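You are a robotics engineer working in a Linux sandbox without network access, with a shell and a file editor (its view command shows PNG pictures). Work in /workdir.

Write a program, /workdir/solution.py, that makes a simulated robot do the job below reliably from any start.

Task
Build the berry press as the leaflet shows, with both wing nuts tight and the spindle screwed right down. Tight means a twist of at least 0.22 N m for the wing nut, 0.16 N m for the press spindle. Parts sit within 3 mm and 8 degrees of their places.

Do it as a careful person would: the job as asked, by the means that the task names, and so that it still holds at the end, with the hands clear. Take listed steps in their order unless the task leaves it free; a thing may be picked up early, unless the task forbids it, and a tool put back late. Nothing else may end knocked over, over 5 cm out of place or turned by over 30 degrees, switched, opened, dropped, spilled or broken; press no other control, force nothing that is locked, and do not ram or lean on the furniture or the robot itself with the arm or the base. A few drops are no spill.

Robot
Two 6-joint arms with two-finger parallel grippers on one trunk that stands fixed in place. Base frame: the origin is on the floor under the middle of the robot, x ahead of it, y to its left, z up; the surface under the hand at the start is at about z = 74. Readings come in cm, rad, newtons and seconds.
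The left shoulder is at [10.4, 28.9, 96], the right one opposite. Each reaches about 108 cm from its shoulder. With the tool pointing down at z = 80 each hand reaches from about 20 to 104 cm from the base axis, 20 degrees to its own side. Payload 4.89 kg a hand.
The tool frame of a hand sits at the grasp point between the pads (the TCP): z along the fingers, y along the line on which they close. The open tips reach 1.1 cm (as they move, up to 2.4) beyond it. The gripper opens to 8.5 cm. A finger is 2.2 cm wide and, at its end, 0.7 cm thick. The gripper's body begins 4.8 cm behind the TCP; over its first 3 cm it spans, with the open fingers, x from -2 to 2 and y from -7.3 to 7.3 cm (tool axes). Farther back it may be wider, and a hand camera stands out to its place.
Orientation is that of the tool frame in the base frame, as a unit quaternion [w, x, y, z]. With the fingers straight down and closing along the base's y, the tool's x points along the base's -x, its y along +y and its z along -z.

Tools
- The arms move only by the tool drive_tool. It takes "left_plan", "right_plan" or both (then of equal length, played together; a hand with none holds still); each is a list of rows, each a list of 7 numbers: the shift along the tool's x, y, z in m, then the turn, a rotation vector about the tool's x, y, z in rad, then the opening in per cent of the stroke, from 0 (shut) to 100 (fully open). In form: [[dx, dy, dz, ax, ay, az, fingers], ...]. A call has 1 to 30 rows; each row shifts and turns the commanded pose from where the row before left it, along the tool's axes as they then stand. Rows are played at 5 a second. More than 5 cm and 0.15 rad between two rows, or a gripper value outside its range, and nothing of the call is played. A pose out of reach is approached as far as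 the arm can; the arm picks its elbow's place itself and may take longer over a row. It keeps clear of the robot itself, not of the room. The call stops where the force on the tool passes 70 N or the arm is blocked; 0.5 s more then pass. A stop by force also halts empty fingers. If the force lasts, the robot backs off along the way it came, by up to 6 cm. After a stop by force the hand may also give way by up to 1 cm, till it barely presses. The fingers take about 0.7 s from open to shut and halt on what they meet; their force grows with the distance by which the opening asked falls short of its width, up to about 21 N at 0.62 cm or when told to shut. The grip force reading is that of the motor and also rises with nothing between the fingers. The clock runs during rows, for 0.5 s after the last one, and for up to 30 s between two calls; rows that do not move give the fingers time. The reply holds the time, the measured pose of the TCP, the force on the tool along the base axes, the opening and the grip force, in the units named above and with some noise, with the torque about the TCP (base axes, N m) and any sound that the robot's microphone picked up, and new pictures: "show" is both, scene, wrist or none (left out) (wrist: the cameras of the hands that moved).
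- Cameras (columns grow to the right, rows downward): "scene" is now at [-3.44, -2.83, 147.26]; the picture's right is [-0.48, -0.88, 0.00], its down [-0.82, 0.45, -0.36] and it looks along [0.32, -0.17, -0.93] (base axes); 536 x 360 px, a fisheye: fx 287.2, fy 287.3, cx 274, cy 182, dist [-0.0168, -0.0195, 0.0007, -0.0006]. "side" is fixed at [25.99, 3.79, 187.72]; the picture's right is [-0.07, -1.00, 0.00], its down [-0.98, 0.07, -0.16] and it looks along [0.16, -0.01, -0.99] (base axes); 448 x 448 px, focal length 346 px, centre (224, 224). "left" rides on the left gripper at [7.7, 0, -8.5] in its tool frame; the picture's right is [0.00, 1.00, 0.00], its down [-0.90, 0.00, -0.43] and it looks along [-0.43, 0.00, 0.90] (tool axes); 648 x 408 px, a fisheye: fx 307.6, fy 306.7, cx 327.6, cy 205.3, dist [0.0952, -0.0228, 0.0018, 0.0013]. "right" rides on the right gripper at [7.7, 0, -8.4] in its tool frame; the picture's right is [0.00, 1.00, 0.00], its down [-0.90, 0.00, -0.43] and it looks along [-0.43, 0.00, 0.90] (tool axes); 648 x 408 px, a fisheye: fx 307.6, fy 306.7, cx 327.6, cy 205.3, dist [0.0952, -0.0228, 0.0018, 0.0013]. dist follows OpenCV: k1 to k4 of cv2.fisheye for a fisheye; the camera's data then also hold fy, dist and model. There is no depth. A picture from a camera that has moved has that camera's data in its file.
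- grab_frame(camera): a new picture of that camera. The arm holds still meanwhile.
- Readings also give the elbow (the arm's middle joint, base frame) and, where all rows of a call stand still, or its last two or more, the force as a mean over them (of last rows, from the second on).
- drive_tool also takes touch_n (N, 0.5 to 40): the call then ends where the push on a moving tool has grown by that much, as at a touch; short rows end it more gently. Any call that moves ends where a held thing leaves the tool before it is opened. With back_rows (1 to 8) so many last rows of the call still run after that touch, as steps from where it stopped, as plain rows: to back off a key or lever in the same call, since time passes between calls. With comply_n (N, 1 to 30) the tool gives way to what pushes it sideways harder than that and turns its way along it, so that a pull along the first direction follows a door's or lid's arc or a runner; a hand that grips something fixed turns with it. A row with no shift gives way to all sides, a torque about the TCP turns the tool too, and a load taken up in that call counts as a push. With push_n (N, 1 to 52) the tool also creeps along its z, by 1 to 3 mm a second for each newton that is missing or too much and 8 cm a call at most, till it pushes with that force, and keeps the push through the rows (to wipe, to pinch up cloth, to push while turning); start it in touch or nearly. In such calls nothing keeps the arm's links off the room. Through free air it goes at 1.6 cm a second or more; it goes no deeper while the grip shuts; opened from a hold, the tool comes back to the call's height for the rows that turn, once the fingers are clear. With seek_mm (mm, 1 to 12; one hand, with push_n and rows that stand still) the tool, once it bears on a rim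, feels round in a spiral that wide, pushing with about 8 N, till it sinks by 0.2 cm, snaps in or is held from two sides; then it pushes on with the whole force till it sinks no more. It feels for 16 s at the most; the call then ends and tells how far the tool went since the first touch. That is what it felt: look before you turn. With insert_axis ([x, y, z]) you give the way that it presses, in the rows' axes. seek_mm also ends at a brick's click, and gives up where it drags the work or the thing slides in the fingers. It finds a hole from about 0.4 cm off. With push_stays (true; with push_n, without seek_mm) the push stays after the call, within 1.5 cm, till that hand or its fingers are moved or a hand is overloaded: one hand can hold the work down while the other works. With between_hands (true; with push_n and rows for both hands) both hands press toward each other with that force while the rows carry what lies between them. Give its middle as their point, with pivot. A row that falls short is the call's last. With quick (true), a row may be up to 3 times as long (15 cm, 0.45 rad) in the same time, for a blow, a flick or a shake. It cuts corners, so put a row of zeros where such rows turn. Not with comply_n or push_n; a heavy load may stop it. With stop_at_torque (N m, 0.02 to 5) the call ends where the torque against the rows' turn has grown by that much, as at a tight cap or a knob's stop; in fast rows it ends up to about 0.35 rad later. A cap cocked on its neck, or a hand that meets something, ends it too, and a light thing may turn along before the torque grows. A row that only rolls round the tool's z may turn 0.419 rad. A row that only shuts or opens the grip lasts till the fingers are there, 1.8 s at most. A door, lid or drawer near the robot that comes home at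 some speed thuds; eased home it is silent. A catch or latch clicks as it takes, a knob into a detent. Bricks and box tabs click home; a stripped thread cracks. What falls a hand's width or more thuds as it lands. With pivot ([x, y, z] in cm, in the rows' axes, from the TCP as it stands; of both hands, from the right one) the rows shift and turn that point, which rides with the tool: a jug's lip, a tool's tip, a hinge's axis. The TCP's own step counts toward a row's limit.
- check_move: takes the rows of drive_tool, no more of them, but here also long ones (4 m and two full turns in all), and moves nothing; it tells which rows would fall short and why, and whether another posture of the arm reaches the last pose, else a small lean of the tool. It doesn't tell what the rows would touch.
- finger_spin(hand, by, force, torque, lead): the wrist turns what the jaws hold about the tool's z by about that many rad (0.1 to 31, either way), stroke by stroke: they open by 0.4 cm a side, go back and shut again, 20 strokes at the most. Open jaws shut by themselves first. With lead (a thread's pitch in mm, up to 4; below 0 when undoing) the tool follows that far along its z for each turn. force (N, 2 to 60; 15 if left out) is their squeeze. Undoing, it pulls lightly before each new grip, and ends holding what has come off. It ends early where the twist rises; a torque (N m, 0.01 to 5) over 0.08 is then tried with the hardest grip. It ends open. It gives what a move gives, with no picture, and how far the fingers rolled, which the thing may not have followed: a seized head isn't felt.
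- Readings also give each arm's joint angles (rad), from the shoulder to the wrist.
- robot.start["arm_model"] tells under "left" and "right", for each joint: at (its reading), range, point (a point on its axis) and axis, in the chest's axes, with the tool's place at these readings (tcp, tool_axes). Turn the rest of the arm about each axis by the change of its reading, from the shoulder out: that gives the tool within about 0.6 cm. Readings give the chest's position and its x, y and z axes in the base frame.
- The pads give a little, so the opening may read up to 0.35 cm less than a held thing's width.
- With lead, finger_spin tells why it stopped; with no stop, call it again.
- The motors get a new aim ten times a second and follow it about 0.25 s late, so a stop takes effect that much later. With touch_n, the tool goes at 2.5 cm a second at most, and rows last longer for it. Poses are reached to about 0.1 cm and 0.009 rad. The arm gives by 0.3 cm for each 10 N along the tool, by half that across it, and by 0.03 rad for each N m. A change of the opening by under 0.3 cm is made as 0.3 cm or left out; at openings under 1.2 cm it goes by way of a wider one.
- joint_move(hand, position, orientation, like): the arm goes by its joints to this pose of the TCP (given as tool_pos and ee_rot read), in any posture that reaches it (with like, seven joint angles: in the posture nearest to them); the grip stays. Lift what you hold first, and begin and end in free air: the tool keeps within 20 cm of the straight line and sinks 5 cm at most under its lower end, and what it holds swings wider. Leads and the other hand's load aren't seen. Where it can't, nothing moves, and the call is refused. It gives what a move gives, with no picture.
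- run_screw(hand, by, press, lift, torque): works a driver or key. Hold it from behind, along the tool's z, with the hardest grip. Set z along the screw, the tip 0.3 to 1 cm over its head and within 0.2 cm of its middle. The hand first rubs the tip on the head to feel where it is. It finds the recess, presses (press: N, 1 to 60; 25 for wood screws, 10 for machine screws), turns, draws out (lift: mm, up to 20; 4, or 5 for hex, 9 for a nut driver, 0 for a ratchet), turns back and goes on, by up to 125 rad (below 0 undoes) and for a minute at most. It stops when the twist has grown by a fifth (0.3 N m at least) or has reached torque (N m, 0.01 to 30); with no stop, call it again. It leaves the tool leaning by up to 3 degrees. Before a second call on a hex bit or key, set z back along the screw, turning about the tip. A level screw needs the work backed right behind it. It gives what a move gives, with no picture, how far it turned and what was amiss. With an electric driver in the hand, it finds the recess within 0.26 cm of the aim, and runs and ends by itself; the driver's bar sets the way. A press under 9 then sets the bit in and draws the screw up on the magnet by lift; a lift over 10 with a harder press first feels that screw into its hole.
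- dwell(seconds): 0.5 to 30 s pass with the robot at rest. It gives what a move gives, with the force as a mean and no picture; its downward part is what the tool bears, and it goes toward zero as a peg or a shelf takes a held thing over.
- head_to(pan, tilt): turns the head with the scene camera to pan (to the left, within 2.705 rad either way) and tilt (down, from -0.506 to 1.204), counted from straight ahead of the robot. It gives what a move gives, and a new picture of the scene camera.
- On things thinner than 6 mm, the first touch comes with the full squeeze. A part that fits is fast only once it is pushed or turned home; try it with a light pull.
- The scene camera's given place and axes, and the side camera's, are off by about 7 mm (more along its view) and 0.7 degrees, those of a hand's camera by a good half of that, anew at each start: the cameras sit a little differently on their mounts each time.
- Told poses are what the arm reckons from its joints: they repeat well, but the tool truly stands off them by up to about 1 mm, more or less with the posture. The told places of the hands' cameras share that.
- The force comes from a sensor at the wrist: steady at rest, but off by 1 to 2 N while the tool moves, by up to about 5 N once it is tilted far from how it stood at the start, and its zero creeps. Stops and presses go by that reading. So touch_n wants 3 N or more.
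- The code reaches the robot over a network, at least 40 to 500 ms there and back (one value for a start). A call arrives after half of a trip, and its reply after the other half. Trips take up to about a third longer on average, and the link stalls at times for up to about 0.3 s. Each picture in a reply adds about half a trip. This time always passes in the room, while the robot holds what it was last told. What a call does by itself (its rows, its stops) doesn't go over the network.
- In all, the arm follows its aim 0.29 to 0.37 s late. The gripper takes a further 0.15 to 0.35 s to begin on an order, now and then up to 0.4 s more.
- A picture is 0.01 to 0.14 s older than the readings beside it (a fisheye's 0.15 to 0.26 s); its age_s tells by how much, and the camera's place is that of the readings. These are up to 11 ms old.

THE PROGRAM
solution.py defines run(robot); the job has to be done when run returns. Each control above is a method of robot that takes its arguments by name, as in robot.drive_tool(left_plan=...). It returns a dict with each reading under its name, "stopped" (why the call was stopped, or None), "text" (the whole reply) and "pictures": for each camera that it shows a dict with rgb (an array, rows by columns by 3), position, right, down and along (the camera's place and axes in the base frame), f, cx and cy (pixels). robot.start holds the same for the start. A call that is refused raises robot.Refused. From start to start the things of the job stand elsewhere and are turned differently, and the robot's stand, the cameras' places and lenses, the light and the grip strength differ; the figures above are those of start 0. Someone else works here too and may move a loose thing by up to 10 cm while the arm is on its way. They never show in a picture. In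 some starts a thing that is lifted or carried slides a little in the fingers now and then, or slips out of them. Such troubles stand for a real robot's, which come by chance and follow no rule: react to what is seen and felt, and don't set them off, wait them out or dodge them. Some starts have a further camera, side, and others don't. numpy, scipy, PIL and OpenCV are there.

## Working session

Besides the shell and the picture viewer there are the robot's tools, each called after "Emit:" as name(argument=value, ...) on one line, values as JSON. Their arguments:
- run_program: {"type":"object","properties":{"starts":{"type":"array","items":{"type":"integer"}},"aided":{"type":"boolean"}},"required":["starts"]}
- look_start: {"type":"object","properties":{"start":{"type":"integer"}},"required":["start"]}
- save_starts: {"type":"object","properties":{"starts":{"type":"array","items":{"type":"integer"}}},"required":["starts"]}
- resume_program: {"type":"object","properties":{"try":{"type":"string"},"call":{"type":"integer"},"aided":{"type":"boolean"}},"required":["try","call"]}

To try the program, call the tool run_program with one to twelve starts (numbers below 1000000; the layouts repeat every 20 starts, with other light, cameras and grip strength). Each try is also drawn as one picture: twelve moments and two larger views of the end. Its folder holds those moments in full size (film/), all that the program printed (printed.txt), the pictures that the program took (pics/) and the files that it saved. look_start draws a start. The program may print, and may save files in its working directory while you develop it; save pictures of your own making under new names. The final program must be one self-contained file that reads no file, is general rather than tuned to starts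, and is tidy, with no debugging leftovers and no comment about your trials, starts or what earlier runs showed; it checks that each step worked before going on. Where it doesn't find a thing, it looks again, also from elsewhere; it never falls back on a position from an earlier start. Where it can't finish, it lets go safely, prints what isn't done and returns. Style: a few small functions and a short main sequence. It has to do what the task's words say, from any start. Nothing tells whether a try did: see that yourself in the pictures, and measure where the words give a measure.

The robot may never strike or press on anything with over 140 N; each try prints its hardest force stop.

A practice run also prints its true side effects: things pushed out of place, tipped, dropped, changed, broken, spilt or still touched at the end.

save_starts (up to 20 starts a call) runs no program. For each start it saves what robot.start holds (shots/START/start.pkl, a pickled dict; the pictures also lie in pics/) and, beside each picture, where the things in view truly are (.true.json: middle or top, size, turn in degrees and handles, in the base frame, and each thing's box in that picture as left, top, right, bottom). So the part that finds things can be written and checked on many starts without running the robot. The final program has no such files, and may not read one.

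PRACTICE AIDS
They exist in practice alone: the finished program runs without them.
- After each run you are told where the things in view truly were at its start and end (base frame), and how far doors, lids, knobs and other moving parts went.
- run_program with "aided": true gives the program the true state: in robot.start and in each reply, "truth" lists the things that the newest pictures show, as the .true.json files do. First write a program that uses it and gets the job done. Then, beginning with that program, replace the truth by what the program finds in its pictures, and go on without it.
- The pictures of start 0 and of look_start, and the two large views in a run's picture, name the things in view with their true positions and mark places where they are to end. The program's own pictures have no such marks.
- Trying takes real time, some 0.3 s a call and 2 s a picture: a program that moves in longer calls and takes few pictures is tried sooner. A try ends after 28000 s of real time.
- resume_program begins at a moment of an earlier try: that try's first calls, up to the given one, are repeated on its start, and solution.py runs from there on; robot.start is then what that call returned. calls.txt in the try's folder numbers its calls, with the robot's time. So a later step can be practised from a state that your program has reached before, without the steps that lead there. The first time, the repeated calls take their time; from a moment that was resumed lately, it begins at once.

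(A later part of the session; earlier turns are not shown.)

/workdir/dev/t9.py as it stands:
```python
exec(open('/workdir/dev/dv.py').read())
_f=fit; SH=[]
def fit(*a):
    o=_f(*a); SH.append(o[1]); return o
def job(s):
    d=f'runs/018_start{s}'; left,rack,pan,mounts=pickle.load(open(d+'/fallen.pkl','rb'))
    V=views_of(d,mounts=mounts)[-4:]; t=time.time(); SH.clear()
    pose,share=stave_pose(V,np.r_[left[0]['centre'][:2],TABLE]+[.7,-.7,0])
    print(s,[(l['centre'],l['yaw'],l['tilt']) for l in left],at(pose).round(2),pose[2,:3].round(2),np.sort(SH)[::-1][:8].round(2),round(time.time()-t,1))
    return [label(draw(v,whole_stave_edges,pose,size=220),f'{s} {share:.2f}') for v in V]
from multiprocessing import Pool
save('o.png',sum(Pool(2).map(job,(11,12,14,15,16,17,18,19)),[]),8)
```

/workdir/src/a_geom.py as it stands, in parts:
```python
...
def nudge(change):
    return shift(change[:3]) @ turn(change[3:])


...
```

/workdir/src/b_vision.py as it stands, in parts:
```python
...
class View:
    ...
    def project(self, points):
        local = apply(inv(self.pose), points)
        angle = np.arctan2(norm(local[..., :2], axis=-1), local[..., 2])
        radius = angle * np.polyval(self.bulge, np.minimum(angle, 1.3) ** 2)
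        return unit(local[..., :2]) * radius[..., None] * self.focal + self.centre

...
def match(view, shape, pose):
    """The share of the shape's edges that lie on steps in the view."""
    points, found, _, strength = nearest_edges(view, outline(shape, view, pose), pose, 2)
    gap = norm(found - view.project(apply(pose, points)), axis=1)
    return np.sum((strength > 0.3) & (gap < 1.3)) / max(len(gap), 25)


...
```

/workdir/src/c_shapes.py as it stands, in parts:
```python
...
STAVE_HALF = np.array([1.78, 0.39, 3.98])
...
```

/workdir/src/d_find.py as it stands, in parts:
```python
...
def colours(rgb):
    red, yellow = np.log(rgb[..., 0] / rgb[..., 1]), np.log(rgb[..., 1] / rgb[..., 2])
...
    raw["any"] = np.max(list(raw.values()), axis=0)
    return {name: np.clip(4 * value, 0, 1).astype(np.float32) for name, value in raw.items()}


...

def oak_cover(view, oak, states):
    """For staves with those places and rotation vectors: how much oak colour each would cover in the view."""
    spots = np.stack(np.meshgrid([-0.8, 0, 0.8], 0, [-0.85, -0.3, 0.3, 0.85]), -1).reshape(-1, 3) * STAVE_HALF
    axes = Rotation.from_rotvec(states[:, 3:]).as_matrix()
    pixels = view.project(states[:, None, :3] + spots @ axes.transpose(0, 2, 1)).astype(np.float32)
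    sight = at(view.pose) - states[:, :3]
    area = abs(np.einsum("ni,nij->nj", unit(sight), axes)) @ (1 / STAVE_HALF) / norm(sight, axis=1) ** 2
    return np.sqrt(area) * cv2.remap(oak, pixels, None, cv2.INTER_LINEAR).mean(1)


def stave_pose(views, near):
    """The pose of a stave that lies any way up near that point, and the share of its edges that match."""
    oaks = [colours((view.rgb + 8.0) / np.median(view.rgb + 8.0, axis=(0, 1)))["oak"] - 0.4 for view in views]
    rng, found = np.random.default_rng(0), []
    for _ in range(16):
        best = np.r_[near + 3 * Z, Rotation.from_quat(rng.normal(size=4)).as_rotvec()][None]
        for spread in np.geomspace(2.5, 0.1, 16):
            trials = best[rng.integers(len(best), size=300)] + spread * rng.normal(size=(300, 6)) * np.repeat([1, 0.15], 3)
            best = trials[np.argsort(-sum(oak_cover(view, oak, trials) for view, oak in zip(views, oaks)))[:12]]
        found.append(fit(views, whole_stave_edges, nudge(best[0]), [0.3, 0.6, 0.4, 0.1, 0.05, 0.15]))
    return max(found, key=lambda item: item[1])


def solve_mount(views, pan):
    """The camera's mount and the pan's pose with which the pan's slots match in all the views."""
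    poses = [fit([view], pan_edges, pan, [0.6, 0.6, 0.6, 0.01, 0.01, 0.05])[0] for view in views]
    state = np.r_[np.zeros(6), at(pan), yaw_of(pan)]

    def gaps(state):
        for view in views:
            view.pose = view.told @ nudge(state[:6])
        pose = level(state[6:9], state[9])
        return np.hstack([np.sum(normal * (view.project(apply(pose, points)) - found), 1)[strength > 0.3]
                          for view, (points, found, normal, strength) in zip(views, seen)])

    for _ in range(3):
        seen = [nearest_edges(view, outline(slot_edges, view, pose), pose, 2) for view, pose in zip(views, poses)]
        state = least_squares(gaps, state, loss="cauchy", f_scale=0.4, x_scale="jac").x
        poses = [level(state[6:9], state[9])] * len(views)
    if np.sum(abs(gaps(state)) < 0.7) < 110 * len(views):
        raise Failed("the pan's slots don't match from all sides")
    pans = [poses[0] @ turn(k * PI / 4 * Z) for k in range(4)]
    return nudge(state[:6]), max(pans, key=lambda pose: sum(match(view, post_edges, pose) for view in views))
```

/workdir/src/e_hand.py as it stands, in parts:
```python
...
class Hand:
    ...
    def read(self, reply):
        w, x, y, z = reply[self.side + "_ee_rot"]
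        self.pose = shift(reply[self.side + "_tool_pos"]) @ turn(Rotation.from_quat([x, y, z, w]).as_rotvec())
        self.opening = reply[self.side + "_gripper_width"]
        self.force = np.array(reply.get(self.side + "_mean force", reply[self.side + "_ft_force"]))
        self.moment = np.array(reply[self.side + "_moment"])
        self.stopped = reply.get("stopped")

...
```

View /workdir/dev/o.png

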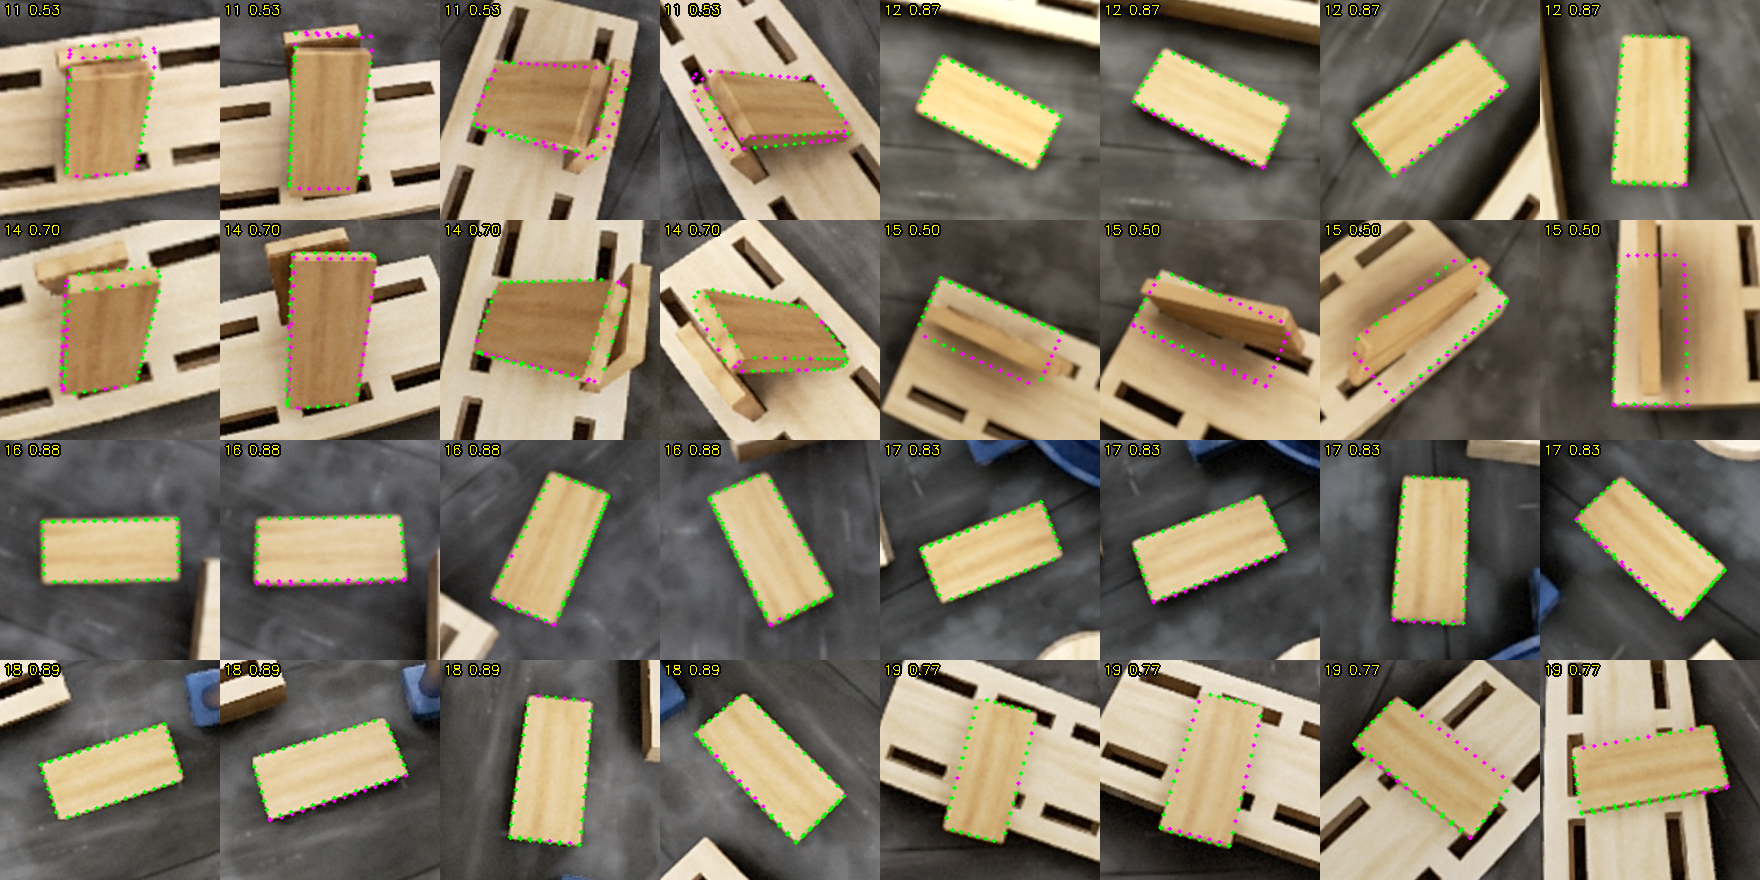

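```bash
cd /workdir && python3 - <<'EOF'
s=open('src/d_find.py').read()
a=s.index('def oak_cover'); b=s.index('def solve_mount')
s=s[:a]+'''def oak_cover(view, oak, states):
    """For staves with those places and rotation vectors: how much of each would lie on oak colour in the view."""
    spots = np.mgrid[-0.9:1:0.9, -1:2:2, -0.9:1:0.6].reshape(3, -1).T * STAVE_HALF
    spots = states[:, None, :3] + spots @ Rotation.from_rotvec(-states[:, 3:]).as_matrix()
    return cv2.remap(oak, view.project(spots).astype(np.float32), None, cv2.INTER_LINEAR).mean(1)


def stave_pose(views, near):
    """The pose of a stave that lies any way up near that point, and the share of its edges that match."""
    oaks = [colours((view.rgb + 8.0) / np.median(view.rgb + 8.0, axis=(0, 1)))["oak"] for view in views]
    rng, found = np.random.default_rng(0), []
    for _ in range(60):
        best = np.r_[near + 3 * Z, Rotation.from_quat(rng.normal(size=4)).as_rotvec()][None]
        for spread in np.geomspace(2.5, 0.2, 8):
            trials = rng.choice(best, 200) + rng.normal(size=(200, 6)) * np.repeat([spread, spread / 10], 3)
            best = trials[np.argsort(-sum(oak_cover(view, oak, trials) for view, oak in zip(views, oaks)))[:10]]
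        found.append(fit(views, whole_stave_edges, nudge(best[0]), [0.3, 0.6, 0.5, 0.1, 0.1, 0.15]))
    return max(found, key=lambda item: item[1])


'''+s[b:]
open('src/d_find.py','w').write(s)
EOF
sed -i 's/round(time.time()-t,1))/round(time.time()-t,1),flush=True)/' dev/t9.py; python3 dev/t9.py
```

```text
11 [([52.9, 33.8, 79.4], -79.0, 43), ([55.9, 34.3, 78.6], -76.0, 6)] [52.81 33.68 79.13] [-0.13 -0.66  0.74] [0.74 0.74 0.74 0.74 0.57 0.46 0.46 0.4 ] 16.8
12 [([52.4, 31.9, 74.4], 157.0, 90)] [52.42 31.84 74.45] [ 0.   -1.    0.01] [0.87 0.87 0.87 0.52 0.47 0.47 0.46 0.45] 17.1
14 [([51.5, 18.3, 79.4], -97.0, 42), ([54.5, 18.5, 78.6], -88.0, 6)] [51.15 18.27 78.  ] [-0.03 -0.66 -0.75] [0.41 0.35 0.35 0.34 0.34 0.33 0.33 0.32] 16.4
15 [([58.0, 36.7, 78.3], -105.0, 66)] [57.76 37.81 75.41] [ 0.36  0.13 -0.92] [0.36 0.36 0.35 0.34 0.33 0.33 0.32 0.32] 16.2
16 [([51.2, 45.8, 74.4], 23.0, 90)] [51.27 45.81 74.38] [ 0.02 -1.    0.01] [0.88 0.85 0.84 0.84 0.84 0.84 0.84 0.84] 17.1
17 [([39.4, 9.2, 74.4], -7.0, 90)] [39.43  9.15 74.4 ] [-0.01  1.   -0.01] [0.84 0.84 0.83 0.83 0.83 0.83 0.82 0.73] 17.2
18 [([57.0, 10.1, 74.4], -1.0, 90)] [56.95 10.11 74.49] [ 0.01 -1.   -0.  ] [0.88 0.88 0.88 0.87 0.87 0.86 0.86 0.85] 16.8
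19 [([55.1, 25.8, 76.8], -107.0, 90)] [55.14 25.81 76.73] [-0.01 -1.   -0.03] [0.76 0.46 0.39 0.38 0.38 0.37 0.37 0.36] 16.9
```

```bash
cd /workdir && wc -l src/*.py dev/*.py && cat src/a_geom.py src/b_vision.py
```

```text
    86 src/a_geom.py
   134 src/b_vision.py
   125 src/c_shapes.py
   117 src/d_find.py
   115 src/e_hand.py
    50 src/f_parts.py
   327 src/g_job.py
    52 dev/ba.py
    50 dev/base.py
    80 dev/base2.py
    64 dev/dbg.py
    12 dev/drop.py
    42 dev/dv.py
    27 dev/e1.py
    54 dev/e2.py
    47 dev/e3.py
    36 dev/e4.py
     3 dev/ed.py
     8 dev/fv.py
    10 dev/list.py
    14 dev/m1.py
    16 dev/m2.py
    10 dev/mont.py
    14 dev/sm.py
     9 dev/st.py
    10 dev/t1.py
    31 dev/t2.py
    14 dev/t3.py
    17 dev/t4.py
    19 dev/t5.py
    18 dev/t6.py
    14 dev/t7.py
    11 dev/t8.py
    12 dev/t9.py
    55 dev/vis0.py
    32 dev/x0.py
    26 dev/x1.py
    25 dev/x2.py
    17 dev/x3.py
    31 dev/x4.py
    22 dev/x5.py
    23 dev/x6.py
    22 dev/x7.py
    18 dev/x8.py
  1919 total
"""Builds the berry press: staves, plate, hoop, beam, wing nuts, spindle.

Lengths are in cm, angles in rad, and poses are 4 x 4 matrices in the base frame.
"""
from collections import namedtuple

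import cv2
import numpy as np
from numpy.linalg import inv, norm
from scipy.ndimage import binary_dilation, grey_dilation, map_coordinates
from scipy.optimize import least_squares
from scipy.spatial.transform import Rotation

X, Y, Z = np.eye(3)
PI = np.pi
TABLE = 74.0


class Failed(Exception):
    """A step could not be done."""


# ---------------------------------------------------------------- poses

def shift(by):
    pose = np.eye(4)
    pose[:3, 3] = by
    return pose


def turn(rotvec):
    pose = np.eye(4)
    pose[:3, :3] = Rotation.from_rotvec(rotvec).as_matrix()
    return pose


def nudge(change):
    return shift(change[:3]) @ turn(change[3:])


def level(position, yaw=0.0):
    return shift(position) @ turn(yaw * Z)


def at(pose):
    return pose[:3, 3].copy()


def distance(one, other):
    return norm(at(one) - at(other))


def yaw_of(pose):
    return np.arctan2(-pose[0, 1], pose[1, 1])


def rotvec_of(pose):
    return Rotation.from_matrix(pose[:3, :3]).as_rotvec()


def apply(pose, points):
    return np.asarray(points) @ pose[:3, :3].T + pose[:3, 3]


def wrap(angle, period=2 * PI):
    return (angle + period / 2) % period - period / 2


def unit(vectors):
    return vectors / (norm(vectors, axis=-1, keepdims=True) + 1e-12)


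def pointing(position, yaw=0.0, pitch=0.0):
    """A tool pose with the fingers down; a positive pitch lowers the camera's side."""
    return level(position, yaw) @ turn((PI - pitch) * Y)


def raised(pose, height):
    return shift((height - pose[2, 3]) * Z) @ pose


def tip_reach(opening):
    """How far the finger tips stand out beyond the TCP."""
    return np.sqrt(5.7 ** 2 - (opening / 2 - 0.55) ** 2) - 3.3


# ---------------------------------------------------------------- pictures

class View:
    """A picture of a hand camera, with the camera's pose corrected by its mount."""

    def __init__(self, picture, tool, opening, mount):
        self.rgb, self.tool, self.opening = picture["rgb"], tool, opening
        self.smooth = cv2.GaussianBlur((self.rgb / np.float32(255)) ** 2.2, (0, 0), 0.6)
        self.focal = np.array([picture["f"], picture["fy"]])
        self.centre = np.array([picture["cx"], picture["cy"]])
        self.bulge = np.r_[np.array(picture["dist"])[::-1], 1.0]
        axes = np.column_stack([picture["right"], picture["down"], picture["along"]])
        self.told = shift(picture["position"]) @ turn(Rotation.from_matrix(axes).as_rotvec())
        self.pose = self.told @ mount

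    def project(self, points):
        local = apply(inv(self.pose), points)
        angle = np.arctan2(norm(local[..., :2], axis=-1), local[..., 2])
        radius = angle * np.polyval(self.bulge, np.minimum(angle, 1.3) ** 2)
        return unit(local[..., :2]) * radius[..., None] * self.focal + self.centre

    def shows(self, points):
        """Which points lie in the picture and not behind the gripper."""
        pixel = self.project(points)
        seen = np.all((pixel > 3) & (pixel < np.array(self.rgb.shape[1::-1]) - 4), axis=-1)
        eye = apply(inv(self.tool), at(self.pose))
        rays = apply(inv(self.tool), points) - eye
        for x in (-1.1, 0.0, 1.2):
            part = (x - eye[0]) / np.minimum(rays[..., 0], -1e-6)
            out = abs(eye[1] + part * rays[..., 1]) - self.opening / 2
            up = tip_reach(self.opening) - eye[2] - part * rays[..., 2]
            finger = (out > 0.03) & (up > -0.1) & ((out < 1.4) | (up > 3.9))
            seen &= ~((part < 1) & (finger | (up > 7)))
        return seen


def edge_peaks(view, edges, pose, reach):
    """Searches across each of the edges for steps in colour.

    Gives the visible edge points, their pixels and normals, and for each half pixel
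    along a normal the strength of a step there and its exact offset.
    """
    edges = edges[view.shows(apply(pose, edges[:, :3]))]
    points = edges[:, :3]
    pixel = view.project(apply(pose, points))
    along = unit(view.project(apply(pose, points + 0.01 * edges[:, 3:6])) - pixel)
    normal = along[:, ::-1] * [-1, 1]
    bright = np.sign(np.sum(normal * (view.project(apply(pose, points + 0.01 * edges[:, 6:])) - pixel), 1))
    steps = np.arange(-reach - 3, reach + 3.1, 0.5)
    spots = pixel[:, None] + steps[:, None] * normal[:, None]
    light = np.stack([map_coordinates(view.smooth[..., c], [spots[..., 1], spots[..., 0]], order=1, mode="nearest")
                      for c in range(3)], -1)
    tone = 255 * light ** (1 / 2.2)
    change = tone[:, 4:] - tone[:, :-4]
    contrast = norm(change, axis=-1) * (change.sum(-1) * bright[:, None] >= 0)
    slope = norm(light[:, 4:] - light[:, :-4], axis=-1)
    before, here, after = slope[:, :-4], slope[:, 2:-2], slope[:, 4:]
    is_peak = (here >= slope[:, 1:-3]) & (here > slope[:, 3:-1]) & (here >= before) & (here > after)
    strength = is_peak * (1 - np.exp(-(contrast[:, 2:-2] / 22) ** 2))
    offset = steps[4:-4] + (after - before) / np.maximum(2 * (2 * here - before - after), 1e-9)
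    return points, pixel, normal, strength, np.where(is_peak, offset, 0)


def pixel_rates(view, pose, points, normal):
    """How far each edge point moves along its normal for each of six changes of pose."""
    pixel = view.project(apply(pose, points))
    return np.column_stack([np.sum(normal * (view.project(apply(pose @ nudge(1e-4 * step), points)) - pixel), 1)
                            for step in np.eye(6)]) / 1e-4


def nearest_edges(view, edges, pose, reach):
    """The visible edge points, the pixels of the nearest steps, their normals and strengths."""
    points, pixel, normal, strength, offset = edge_peaks(view, edges, pose, reach)
    best = np.arange(len(points)), np.argmax(strength / (1 + (offset / reach) ** 2), axis=1)
    return points, pixel + offset[best][:, None] * normal, normal, strength[best]


def outline(shape, view, pose):
    return shape(apply(inv(pose), at(view.pose)))


def match(view, shape, pose):
    """The share of the shape's edges that lie on steps in the view."""
    points, found, _, strength = nearest_edges(view, outline(shape, view, pose), pose, 2)
    gap = norm(found - view.project(apply(pose, points)), axis=1)
    return np.sum((strength > 0.3) & (gap < 1.3)) / max(len(gap), 25)


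def scan(views, shape, pose, slack):
    """Tries many poses within about the slack, and gives the one with most edges on steps."""
    rates, strengths, reach = [], [], 40
    for view in views:
        points, _, normal, strength, _ = edge_peaks(view, outline(shape, view, pose), pose, reach)
        rates.append(pixel_rates(view, pose, points, normal) * slack)
        strengths.append(strength)
    rates, strengths = np.vstack(rates), np.vstack(strengths)
    rng, best = np.random.default_rng(0), np.zeros((1, 6))
    for spread, blur in ((1.0, 4.0), (0.4, 3.0), (0.2, 2.0), (0.08, 1.5), (0.04, 1.5)):
        cone = -abs(np.arange(-blur, blur + 0.1, 0.5))[None] / blur
        field = np.pad(grey_dilation(strengths, structure=cone), ((0, 0), (1, 1)))
        trials = best[rng.integers(len(best), size=2500)]
        trials = trials + rng.normal(size=trials.shape) * spread * rng.uniform(0.2, 1.3, (2500, 1)) * (slack > 0)
        trials = np.vstack([best, trials])
        cell = np.clip(np.rint(2 * trials @ rates.T).astype(int) + 2 * reach + 1, 0, 4 * reach + 2)
        score = field[np.arange(len(rates)), cell].sum(1) / max(len(rates), 1) - 0.004 * np.sum(trials ** 2, 1)
        best = trials[np.argsort(-score)[:40]]
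    return pose @ nudge(best[0] * slack)


def fit(views, shape, guess, slack):
    """The pose near the guess at which the shape's edges match the views, and the share that match.

    The slack tells how far off the guess may be along and about each of the shape's axes.
    """
    slack = np.array(slack, float)
    pose = scan(views, shape, scan(views, shape, guess, slack), slack / 3)
    for reach, scale in ((3, 1.5), (2, 0.8), (2, 0.5), (2, 0.4)):
        rates, gaps, strengths = [], [], []
        for view in views:
            points, found, normal, strength = nearest_edges(view, outline(shape, view, pose), pose, reach)
            rates.append(pixel_rates(view, pose, points, normal) * slack)
            gaps.append(np.sum(normal * (found - view.project(apply(pose, points))), 1))
            strengths.append(strength)
        rates, gaps, strengths = np.vstack(rates), np.hstack(gaps), np.hstack(strengths)
        gone = inv(guess) @ pose
        gone = np.r_[at(gone), rotvec_of(gone)] * slack / (slack ** 2 + 1e-12)
        step = np.zeros(6)
        for _ in range(6):
            weighted = rates.T * strengths / (scale ** 2 + (gaps - rates @ step) ** 2)
            step = np.linalg.solve(weighted @ rates + np.eye(6), weighted @ gaps - gone)
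        pose = pose @ nudge(step * slack)
    return pose, np.sum((strengths > 0.3) & (abs(gaps - rates @ step) < 0.9)) / max(len(gaps), 25)
```

```bash
cd /workdir && cat src/c_shapes.py src/d_find.py
```

```text
# ---------------------------------------------------------------- the parts' edges
# An edge point is a row: its place, the edge's direction, and the way to its brighter side (or zeros).
# A shape gives a part's edge points in the part's own frame, as seen from the eye.

def line(start, end, count, bright=(0, 0, 0)):
    start, end = np.array(start, float), np.array(end, float)
    points = start + np.linspace(0, 1, count + 2)[1:-1, None] * (end - start)
    return np.hstack([points, np.tile(np.r_[unit(end - start), bright], (count, 1))])


def circle(centre, radius, count, inside=0):
    """inside is 1 where the inside is the brighter side, -1 where it is the darker."""
    angle = np.arange(count) * 2 * PI / count
    out = np.column_stack([np.cos(angle), np.sin(angle), 0 * angle])
    return np.hstack([centre + radius * out, np.cross(Z, out), -inside * out])


def rectangle(centre, half_x, half_y, counts, inside=0):
    x, y = half_x * X, half_y * Y
    return np.vstack([line(centre + s * a - b, centre + s * a + b, count, -inside * s * a)
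                      for a, b, count in ((y, x, counts[0]), (x, y, counts[1])) for s in (1, -1)])


def flanks(eye, foot, radius, height, count):
    """The two outlines of an upright cylinder."""
    toward = (eye - foot) * [1, 1, 0]
    cos = min(radius / (norm(toward) + 1e-9), 1.0)
    feet = [foot + radius * (cos * unit(toward) + s * np.sqrt(1 - cos ** 2) * np.cross(Z, unit(toward)))
            for s in (1, -1)]
    return np.vstack([line(point, point + height * Z, count) for point in feet])


def placed(pose, edges):
    return np.hstack([apply(pose, edges[:, :3]), edges[:, 3:6] @ pose[:3, :3].T, edges[:, 6:] @ pose[:3, :3].T])


def lying(shape, pose):
    """The shape as it is when its own frame has that pose."""
    return lambda eye: placed(pose, shape(apply(inv(pose), eye)))


def turned(eye, sections):
    """The visible edges of a stack of cylinders, each given by its foot, its top and its radius."""
    edges = np.vstack([edge for foot, top, radius in sections for edge in (
        flanks(eye, foot * Z, radius, top - foot, int(5 * (top - foot))),
        circle(foot * Z, radius, int(16 * radius)), circle(top * Z, radius, int(16 * radius)))])
    rays = edges[:, None, :3] + unit(eye - edges[:, None, :3]) * np.arange(0.2, 10, 0.2)[:, None]
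    out, up = norm(rays[..., :2], axis=-1), rays[..., 2]
    hidden = np.any([(foot < up) & (up < top) & (out < radius - 0.02) for foot, top, radius in sections], (0, 2))
    return edges[~hidden]


# The pan's origin is the middle of its platform, with the posts on its x axis.
PLATFORM, POST, SHOULDER, BEAM_TOP, STUD_TOP = 3.4, 10.4, 8.8, 10.55, 11.8
SLOTS = [turn(k * PI / 4 * Z) @ level(5.21 * X, PI / 2) for k in range(8)]
STAVE_HALF = np.array([1.78, 0.39, 3.98])
RACK_PLACES = [shift([x, y, 0]) for y in (2.6, -2.6) for x in (-7.5, -2.5, 2.5, 7.5)]


def slot_edges(eye):
    return np.vstack([placed(slot, rectangle(0 * Z, 1.85, 0.45, (8, 2), -1)) for slot in SLOTS])


def post_edges(eye):
    return np.vstack([edges for foot in (POST * X, -POST * X) for edges in (
        flanks(eye, foot, 0.8, SHOULDER, 10), circle(foot + SHOULDER * Z, 0.8, 14),
        flanks(eye, foot + SHOULDER * Z, 0.4, 3, 6))])


def pan_edges(eye):
    rim = [circle(-0.69 * Z, 8.5, 50, 1), circle(-0.69 * Z, 8.1, 50, -1)]
    return np.vstack([slot_edges(eye)[::2], post_edges(eye), *rim])


def rack_edges(eye):
    return rectangle(2.35 * Z, 10.4, 4.4, (30, 16), 1)


def stave_edges(eye):
    """A stave seen edge on. Its origin is where it is gripped, 1.3 below the middle of its top."""
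    near = np.sign(eye[0])
    across = [line([x * near, -0.36, z], [x * near, 0.36, z], 8) for x, z in ((1.8, -6.63), (1.8, 1.23), (-1.76, 1.27))]
    return np.vstack(across + [line([1.75 * near, y, -6.7], [1.75 * near, y, 1.3], 14) for y in (0.4, -0.4)])


def whole_stave_edges(eye):
    """The edges of the faces that are turned to the eye. Here the origin is the stave's middle."""
    sides = np.diag(STAVE_HALF)
    return np.vstack([line(a + b - sides[k], a + b + sides[k], int(3 * STAVE_HALF[k]) + 1) for k in range(3)
                      for a in (sides[k - 1], -sides[k - 1]) for b in (sides[k - 2], -sides[k - 2])
                      if max((eye - a) @ a, (eye - b) @ b) > 0])


def stave_top_edges(eye):
    return rectangle(8.55 * Z, 1.77, 0.39, (12, 4))


def plate_edges(eye):
    return np.vstack([circle(1.35 * Z, 4.37, 70, 1), circle(1.45 * Z, 1.83, 24, -1), circle(5.55 * Z, 1.05, 16)])


def hoop_edges(eye):
    return np.vstack([circle(1.8 * Z, 6.36, 70, 1), circle(1.8 * Z, 4.91, 60, -1)])


def beam_edges(eye):
    return np.vstack([rectangle(1.75 * Z, 11.98, 1.48, (30, 4), 1), circle(2.17 * Z, 0.78, 14, -1),
                      circle(2.17 * Z, 1.34, 18)] + [circle([x, 0, 1.75], 0.49, 14, -1) for x in (POST, -POST)])


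def nut_edges(eye):
    return np.vstack([circle(1.26 * Z, 0.43, 14, -1), circle(1.26 * Z, 0.85, 20)]
                     + [rectangle(np.array([x, 0, 2.13]), 0.42, 0.19, (3, 1)) for x in (1.6, -1.6)])


def spindle_edges(eye):
    """The spindle's origin is the middle of its knob."""
    edges = turned(eye, [(-6.75, -3.9, 0.42), (-3.9, -1.87, 0.54), (-1.87, -0.8, 1.03), (-0.8, 0.9, 2.03)])
    return edges[(abs(edges[:, 2]) > 0.79)]


def block_edges(eye):
    return np.vstack([circle(5.6 * Z, 0.71, 16, -1), rectangle(5.6 * Z, 2.8, 2.8, (10, 10), 1)])




# ---------------------------------------------------------------- finding things on the table

CELL = 0.25
GRID = np.stack(np.meshgrid(np.arange(14, 90, CELL), np.arange(-68, 68, CELL), TABLE, indexing="ij"), -1)[:, :, 0]

# How a thing looks from above: its edges, and a blot of one colour at some height over the table,
# which looks the same again after a turn by the period. A sure sighting has at least the merit.
Looks = namedtuple("Looks", "edges colour height period merit blot")


def disc(x, y, radius, hole=-1.0):
    return (hole < np.hypot(x, y)) & (np.hypot(x, y) < radius)


def box(x, y, half_x, half_y):
    return (abs(x) < half_x) & (abs(y) < half_y)


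SPINDLE_AT_REST = shift(2.42 * Z) @ turn(1.26 * Y)
PAN = Looks(lying(pan_edges, shift(PLATFORM * Z)), "blue", 2.7, PI, 0.3, lambda x, y: disc(x, y, 8.5) | box(x, y, 11.8, 1.5))
RACK = Looks(rack_edges, "any", 2.4, PI, 0.35, lambda x, y: box(x, y, 10.4, 4.4))
PLATE = Looks(plate_edges, "pale", 1.3, 0.1, 0.4, lambda x, y: disc(x, y, 4.4, 1.8))
HOOP = Looks(hoop_edges, "pale", 1.8, 0.1, 0.3, lambda x, y: disc(x, y, 6.4, 4.9))
BEAM = Looks(beam_edges, "wood", 1.7, PI, 0.35, lambda x, y: box(x, y, 12, 1.5))
NUT = Looks(nut_edges, "brass", 1.3, PI, 0.4, lambda x, y: disc(x, y, 0.95) | box(x, y, 2.2, 0.3))
SPINDLE = Looks(lying(spindle_edges, SPINDLE_AT_REST), "red", 2.4, 2 * PI, 0.15,
                lambda x, y: box(x, y, 1.2, 2.3) | box(x + 1.2, y, 0.9, 1.1))
BLOCK = Looks(block_edges, "pale", 5.6, PI / 2, 0.4, lambda x, y: box(x, y, 2.8, 2.8) & ~disc(x, y, 0.7))


def top_view(views, height):
    """The colours at that height as seen from above, as multiples of the table's colour."""
    points, total, weights = GRID + height * Z, 1e-30, 1e-30
    for view in views:
        seen = view.shows(points)
        rgb = cv2.remap(view.rgb, view.project(points).astype(np.float32), None, cv2.INTER_LINEAR) + 8.0
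        weight = (seen * unit(at(view.pose) - points)[..., 2] ** 60)[..., None]
        total, weights = total + weight * rgb / np.median(rgb[seen], axis=0), weights + weight
    return total / weights


def colours(rgb):
    red, yellow = np.log(rgb[..., 0] / rgb[..., 1]), np.log(rgb[..., 1] / rgb[..., 2])
    raw = {"blue": -red - yellow - 0.2, "wood": red + yellow - 0.15, "oak": red + yellow - 0.22,
           "pale": (rgb.max(-1) - 1.4) / 2, "brass": 1.3 * yellow - 0.12, "red": red - 2 * np.maximum(yellow - 0.1, 0) - 0.15}
    raw["any"] = np.max(list(raw.values()), axis=0)
    return {name: np.clip(4 * value, 0, 1).astype(np.float32) for name, value in raw.items()}


def blots(views, looks):
    """The poses on the table at which the thing's blot shows with bare table round it, and how well."""
    tints = colours(top_view(views, looks.height))
    yaws, scores = np.arange(0, looks.period, PI / 24), []
    x, y = np.mgrid[-14:14.1:CELL, -14:14.1:CELL]
    for yaw in yaws:
        inside = looks.blot(x * np.cos(yaw) + y * np.sin(yaw), y * np.cos(yaw) - x * np.sin(yaw))
        around = binary_dilation(inside, iterations=5) & ~binary_dilation(inside)
        scores.append(cv2.filter2D(tints[looks.colour], -1, inside / inside.sum())
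                      - cv2.filter2D(tints["any"], -1, around / around.sum()))
    best, yaw = np.max(scores, axis=0), yaws[np.argmax(scores, axis=0)]
    peaks = zip(*np.nonzero((best == grey_dilation(best, 21)) & (best > 0.15)))
    return [(level(GRID[peak], yaw[peak]), best[peak]) for peak in sorted(peaks, key=lambda peak: -best[peak])[:5]]


def sightings(views, looks, sureness=1.0):
    """The poses on the table at which both the thing's blot and its edges show, the best first."""
    found = []
    for pose, score in blots(views, looks):
        view = max(views, key=lambda view: unit(at(view.pose) - at(pose))[2] ** 3
                   * view.shows(apply(pose, outline(looks.edges, view, pose)[:, :3])).mean())
        pose, share = fit([view], looks.edges, pose, [0.5, 0.5, 0.1, 0, 0, 0.12])
        found.append((score * share, pose))
    return [pose for merit, pose in sorted(found, key=lambda item: -item[0]) if merit > sureness * looks.merit]


def oak_cover(view, oak, states):
    """For staves with those places and rotation vectors: how much of each would lie on oak colour in the view."""
    spots = np.mgrid[-0.9:1:0.9, -1:2:2, -0.9:1:0.6].reshape(3, -1).T * STAVE_HALF
    spots = states[:, None, :3] + spots @ Rotation.from_rotvec(-states[:, 3:]).as_matrix()
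    return cv2.remap(oak, view.project(spots).astype(np.float32), None, cv2.INTER_LINEAR).mean(1)


def stave_pose(views, near):
    """The pose of a stave that lies any way up near that point, and the share of its edges that match."""
    oaks = [colours((view.rgb + 8.0) / np.median(view.rgb + 8.0, axis=(0, 1)))["oak"] for view in views]
    rng, found = np.random.default_rng(0), []
    for _ in range(60):
        best = np.r_[near + 3 * Z, Rotation.from_quat(rng.normal(size=4)).as_rotvec()][None]
        for spread in np.geomspace(2.5, 0.2, 8):
            trials = rng.choice(best, 200) + rng.normal(size=(200, 6)) * np.repeat([spread, spread / 10], 3)
            best = trials[np.argsort(-sum(oak_cover(view, oak, trials) for view, oak in zip(views, oaks)))[:10]]
        found.append(fit(views, whole_stave_edges, nudge(best[0]), [0.3, 0.6, 0.5, 0.1, 0.1, 0.15]))
    return max(found, key=lambda item: item[1])


def solve_mount(views, pan):
    """The camera's mount and the pan's pose with which the pan's slots match in all the views."""
    poses = [fit([view], pan_edges, pan, [0.6, 0.6, 0.6, 0.01, 0.01, 0.05])[0] for view in views]
    state = np.r_[np.zeros(6), at(pan), yaw_of(pan)]

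    def gaps(state):
        for view in views:
            view.pose = view.told @ nudge(state[:6])
        pose = level(state[6:9], state[9])
        return np.hstack([np.sum(normal * (view.project(apply(pose, points)) - found), 1)[strength > 0.3]
                          for view, (points, found, normal, strength) in zip(views, seen)])

    for _ in range(3):
        seen = [nearest_edges(view, outline(slot_edges, view, pose), pose, 2) for view, pose in zip(views, poses)]
        state = least_squares(gaps, state, loss="cauchy", f_scale=0.4, x_scale="jac").x
        poses = [level(state[6:9], state[9])] * len(views)
    if np.sum(abs(gaps(state)) < 0.7) < 110 * len(views):
        raise Failed("the pan's slots don't match from all sides")
    pans = [poses[0] @ turn(k * PI / 4 * Z) for k in range(4)]
    return nudge(state[:6]), max(pans, key=lambda pose: sum(match(view, post_edges, pose) for view in views))
```

```bash
cd /workdir && cat src/e_hand.py src/f_parts.py
```

```text
# ---------------------------------------------------------------- the arms

TRAVEL = 101.0
STROKE = 8.5


class Hand:
    """One arm: its readings, the pose it was last told (aim), and its camera's mount."""

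    def __init__(self, robot, side):
        self.robot, self.side = robot, side
        model = robot.start["arm_model"][side]
        self.base = np.array(model["point"][0])
        self.offset = (model["tcp"] - self.base) @ model["axis"][1]
        self.home = pointing([42, np.sign(self.base[1]) * 48, 106])
        self.mount, self.pan, self.held, self.gap = np.eye(4), None, None, STROKE
        self.read(robot.start)
        self.aim = self.pose

    def read(self, reply):
        w, x, y, z = reply[self.side + "_ee_rot"]
        self.pose = shift(reply[self.side + "_tool_pos"]) @ turn(Rotation.from_quat([x, y, z, w]).as_rotvec())
        self.opening = reply[self.side + "_gripper_width"]
        self.force = np.array(reply.get(self.side + "_mean force", reply[self.side + "_ft_force"]))
        self.moment = np.array(reply[self.side + "_moment"])
        self.stopped = reply.get("stopped")

    def holds(self):
        return self.gap == 0 and self.opening > 0.4

    def bearing(self, pose):
        """The tool's yaw at which the wrist is in the middle of its range there."""
        x, y, _ = at(pose) - self.base
        return np.arctan2(y, x) - np.arcsin(self.offset / max(np.hypot(x, y), 25))

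    def roll(self, pose):
        return wrap(yaw_of(pose) - self.bearing(pose))

    def rows(self, poses, step, bend=0.145):
        """Rows from the aim through the poses, turning the way that the wrist can go."""
        rows, last = [], self.aim
        for start, end in zip([self.aim, *poses], poses):
            swing = self.bearing(end) + self.roll(end) - self.bearing(start) - self.roll(start)
            lean = rotvec_of(inv(turn(swing * Z) @ start) @ end)
            count = int(max(distance(start, end) / step, (abs(swing) + norm(lean)) / bend)) + 1
            for part in np.arange(1, count + 1) / count:
                pose = turn(part * swing * Z) @ start @ turn(part * lean)
                pose[:3, 3] = at(start) + part * (at(end) - at(start))
                change, last = inv(last) @ pose, pose
                rows.append([*at(change) / 100, *rotvec_of(change)])
        return rows

    def plan(self, rows):
        return {self.side + "_plan": [[*map(float, row), min(100.0, 100.0 * self.gap / STROKE)] for row in rows]}

    def play(self, rows, **options):
        """Plays rows, and tells whether they ran to their end."""
        for first in range(0, len(rows), 30):
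            self.read(self.robot.drive_tool(**self.plan(rows[first:first + 30]), **options))
            if self.stopped:
                self.aim = self.pose
                return False
        return True

    def move(self, *poses, step=4.5, **options):
        """Goes through the poses, and tells whether it got to the last one."""
        there = self.play(self.rows(poses, step), **options) and distance(self.pose, poses[-1]) < 0.5
        self.aim = poses[-1] if there else self.pose
        miss = inv(self.aim) @ self.pose
        self.aim = self.aim @ nudge(0.3 * np.r_[at(miss), rotvec_of(miss)])
        return there

    def route(self, pose):
        """Up, across above everything on the table, and down."""
        return raised(self.aim, max(TRAVEL, self.aim[2, 3])), raised(pose, max(TRAVEL, pose[2, 3])), pose

    def reaches(self, pose):
        return "short" not in self.robot.check_move(**self.plan(self.rows(self.route(pose), 30, 0.8)))["text"]

    def travel(self, pose):
        if not self.move(*self.route(pose)) and (self.stopped or not self.move(pose)):
            raise Failed(f"the {self.side} hand was stopped or lost its load on the way")

    def twist(self, angle, per_row=0.41, lead=0.0, **options):
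        """Turns clockwise about the tool's axis, sinking by the lead for each turn; tells whether it got through."""
        count = int(abs(angle) / per_row) + 1
        sink = lead * angle / (2 * PI)
        self.aim = self.aim @ level(sink * Z, angle)
        return self.play([np.r_[sink / 100 * Z, angle * Z] / count] * count, **options)

    def rest(self):
        self.play(np.zeros((2, 6)))

    def jaws(self, gap):
        self.gap = gap
        self.play(np.zeros((1, 6)))

    def look(self):
        picture = self.robot.grab_frame(camera=self.side)["pictures"][self.side]
        return View(picture, self.pose, self.opening, self.mount)

    def go_home(self):
        if distance(self.aim, self.home) > 1:
            self.travel(self.home)


def clearance(tool, gap, points):
    """How near the points come to the gripper, taken as a stack of boxes, on its way down to that pose."""
    local = apply(inv(tool), np.vstack([points - up * Z for up in (0, 1, 2, 3.5, 5, 7, 10)]))
    boxes = [(-1.1, 1.1, gap / 2 + 1.3, -2, tip_reach(gap)), (-1.9, 1.9, min(gap / 2 + 3.4, 7.3), -4, -1.5),
             (-2, 2, 6.3 + gap / 8.5, -9, -4), (-5.6, 9.5, 4, -14, -8.3), (-6, 6, 6, -30, -14)]
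    return min(norm(local - np.clip(local, [back, -half, top], [front, half, tip]), axis=1).min()
               for back, front, half, top, tip in boxes)


# ---------------------------------------------------------------- how each part is held and put in

# A way to hold a part: the tool's pose on it, the width between the pads and how unwelcome it is.
# A makeshift one serves only to move the part to where there is more room.
Grasp = namedtuple("Grasp", "pose width cost makeshift")

# rest: the part's pose on the spot where it was sighted; turns: how many ways round it is the same;
# slack: how it may slide in the fingers; room: how much wider than the part the jaws open.
Part = namedtuple("Part", "name looks rest edges turns grasps slack heights room")

# Heights over a part's place: where it is looked at, where it begins to go in, where it counts as in,
# and how far the hand lowers it at the most.
Heights = namedtuple("Heights", "hover entry inside lowest", defaults=[-0.3])


def grasp(point, width, depth, yaw=0.0, pitch=0.0, cost=0.0, makeshift=False):
    """The pads close on the point, with the finger tips that far beyond it."""
    pose = pointing(point, yaw, pitch) @ shift((depth - tip_reach(width)) * Z)
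    return Grasp(pose, width, cost + 10 * makeshift, makeshift)


def stave_part(pitch):
    looks = RACK._replace(edges=stave_top_edges)
    return Part("stave", looks, shift(7.3 * Z), stave_edges, 2, [grasp(7.3 * Z, 0.8, 1.2, pitch=pitch)],
                [0.2, 0.05, 0.3, 0.005, 0.06, 0.005], Heights(9, 2, 1), room=1.6)


PLATE_PART = Part("plate", PLATE, np.eye(4), plate_edges, 12,
                  [grasp(4.5 * Z, 2.2, 1.3, pitch=pitch, cost=-5 * pitch) for pitch in (0, -0.25, -0.5)],
                  [0.2, 0.05, 0.3, 0.01, 0.1, 0], Heights(8, 6, 1), room=1.8)
HOOP_PART = Part("hoop", HOOP, np.eye(4), hoop_edges, 12,
                 [grasp([0, side, 1.8], 1.5, 1.5) for side in (-5.6, 5.6)],
                 [0.2, 0.05, 0.3, 0.03, 0.05, 0], Heights(4, 1.5, 1.3, 0.85), room=1.8)
BEAM_PART = Part("beam", BEAM, np.eye(4), beam_edges, 2,
                 [grasp([x, 0, 1.6], 3, 1.35, cost=abs(x + 2.5)) for x in (-2.5, -3.5, -1)]
                 + [grasp([x, 0, 1.6], 3, 1.35, cost=abs(x), makeshift=True) for x in (-5, 5, 2.5)],
                 [0.3, 0.05, 0.3, 0.005, 0.05, 0.01], Heights(5, 3, 1), room=1.8)
NUT_PART = Part("wing nut", NUT, np.eye(4), nut_edges, 2,
                [grasp(1.6 * Z, 4.4, 1.35, PI / 2)]
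                + [grasp(1.6 * Z, width, 1.35 - 0.7 * abs(pitch), yaw, pitch, 2 * abs(pitch), makeshift=True)
                   for width, yaw in ((4.4, PI / 2), (1.85, 0)) for pitch in (0, -0.3, 0.3, -0.55, 0.55, -0.8)],
                [0.15, 0.05, 0.2, 0.01, 0.1, 0.05], Heights(2, 0.45, 0.6), room=1.4)
SPINDLE_PART = Part("spindle", SPINDLE, SPINDLE_AT_REST, spindle_edges, 1,
                    [grasp(2.45 * Z, 4.8, 1.3, 0, pitch, 1.9 + 3 * pitch) for pitch in (-0.63, -0.45, -0.3)]
                    + [grasp(2.45 * Z, 4.8, 1.3, yaw, makeshift=True) for yaw in (0, PI)]
                    + [Grasp(SPINDLE_AT_REST @ turn(-PI / 2 * Y) @ pointing(3.6 * Z, yaw), 1.8, 11, True)
                       for yaw in (PI / 2, -PI / 2)],
                    [0.15, 0.05, 0.15, 0.01, 0.08, 0], Heights(5.3, 3.3, 1.6), room=1.6)
```

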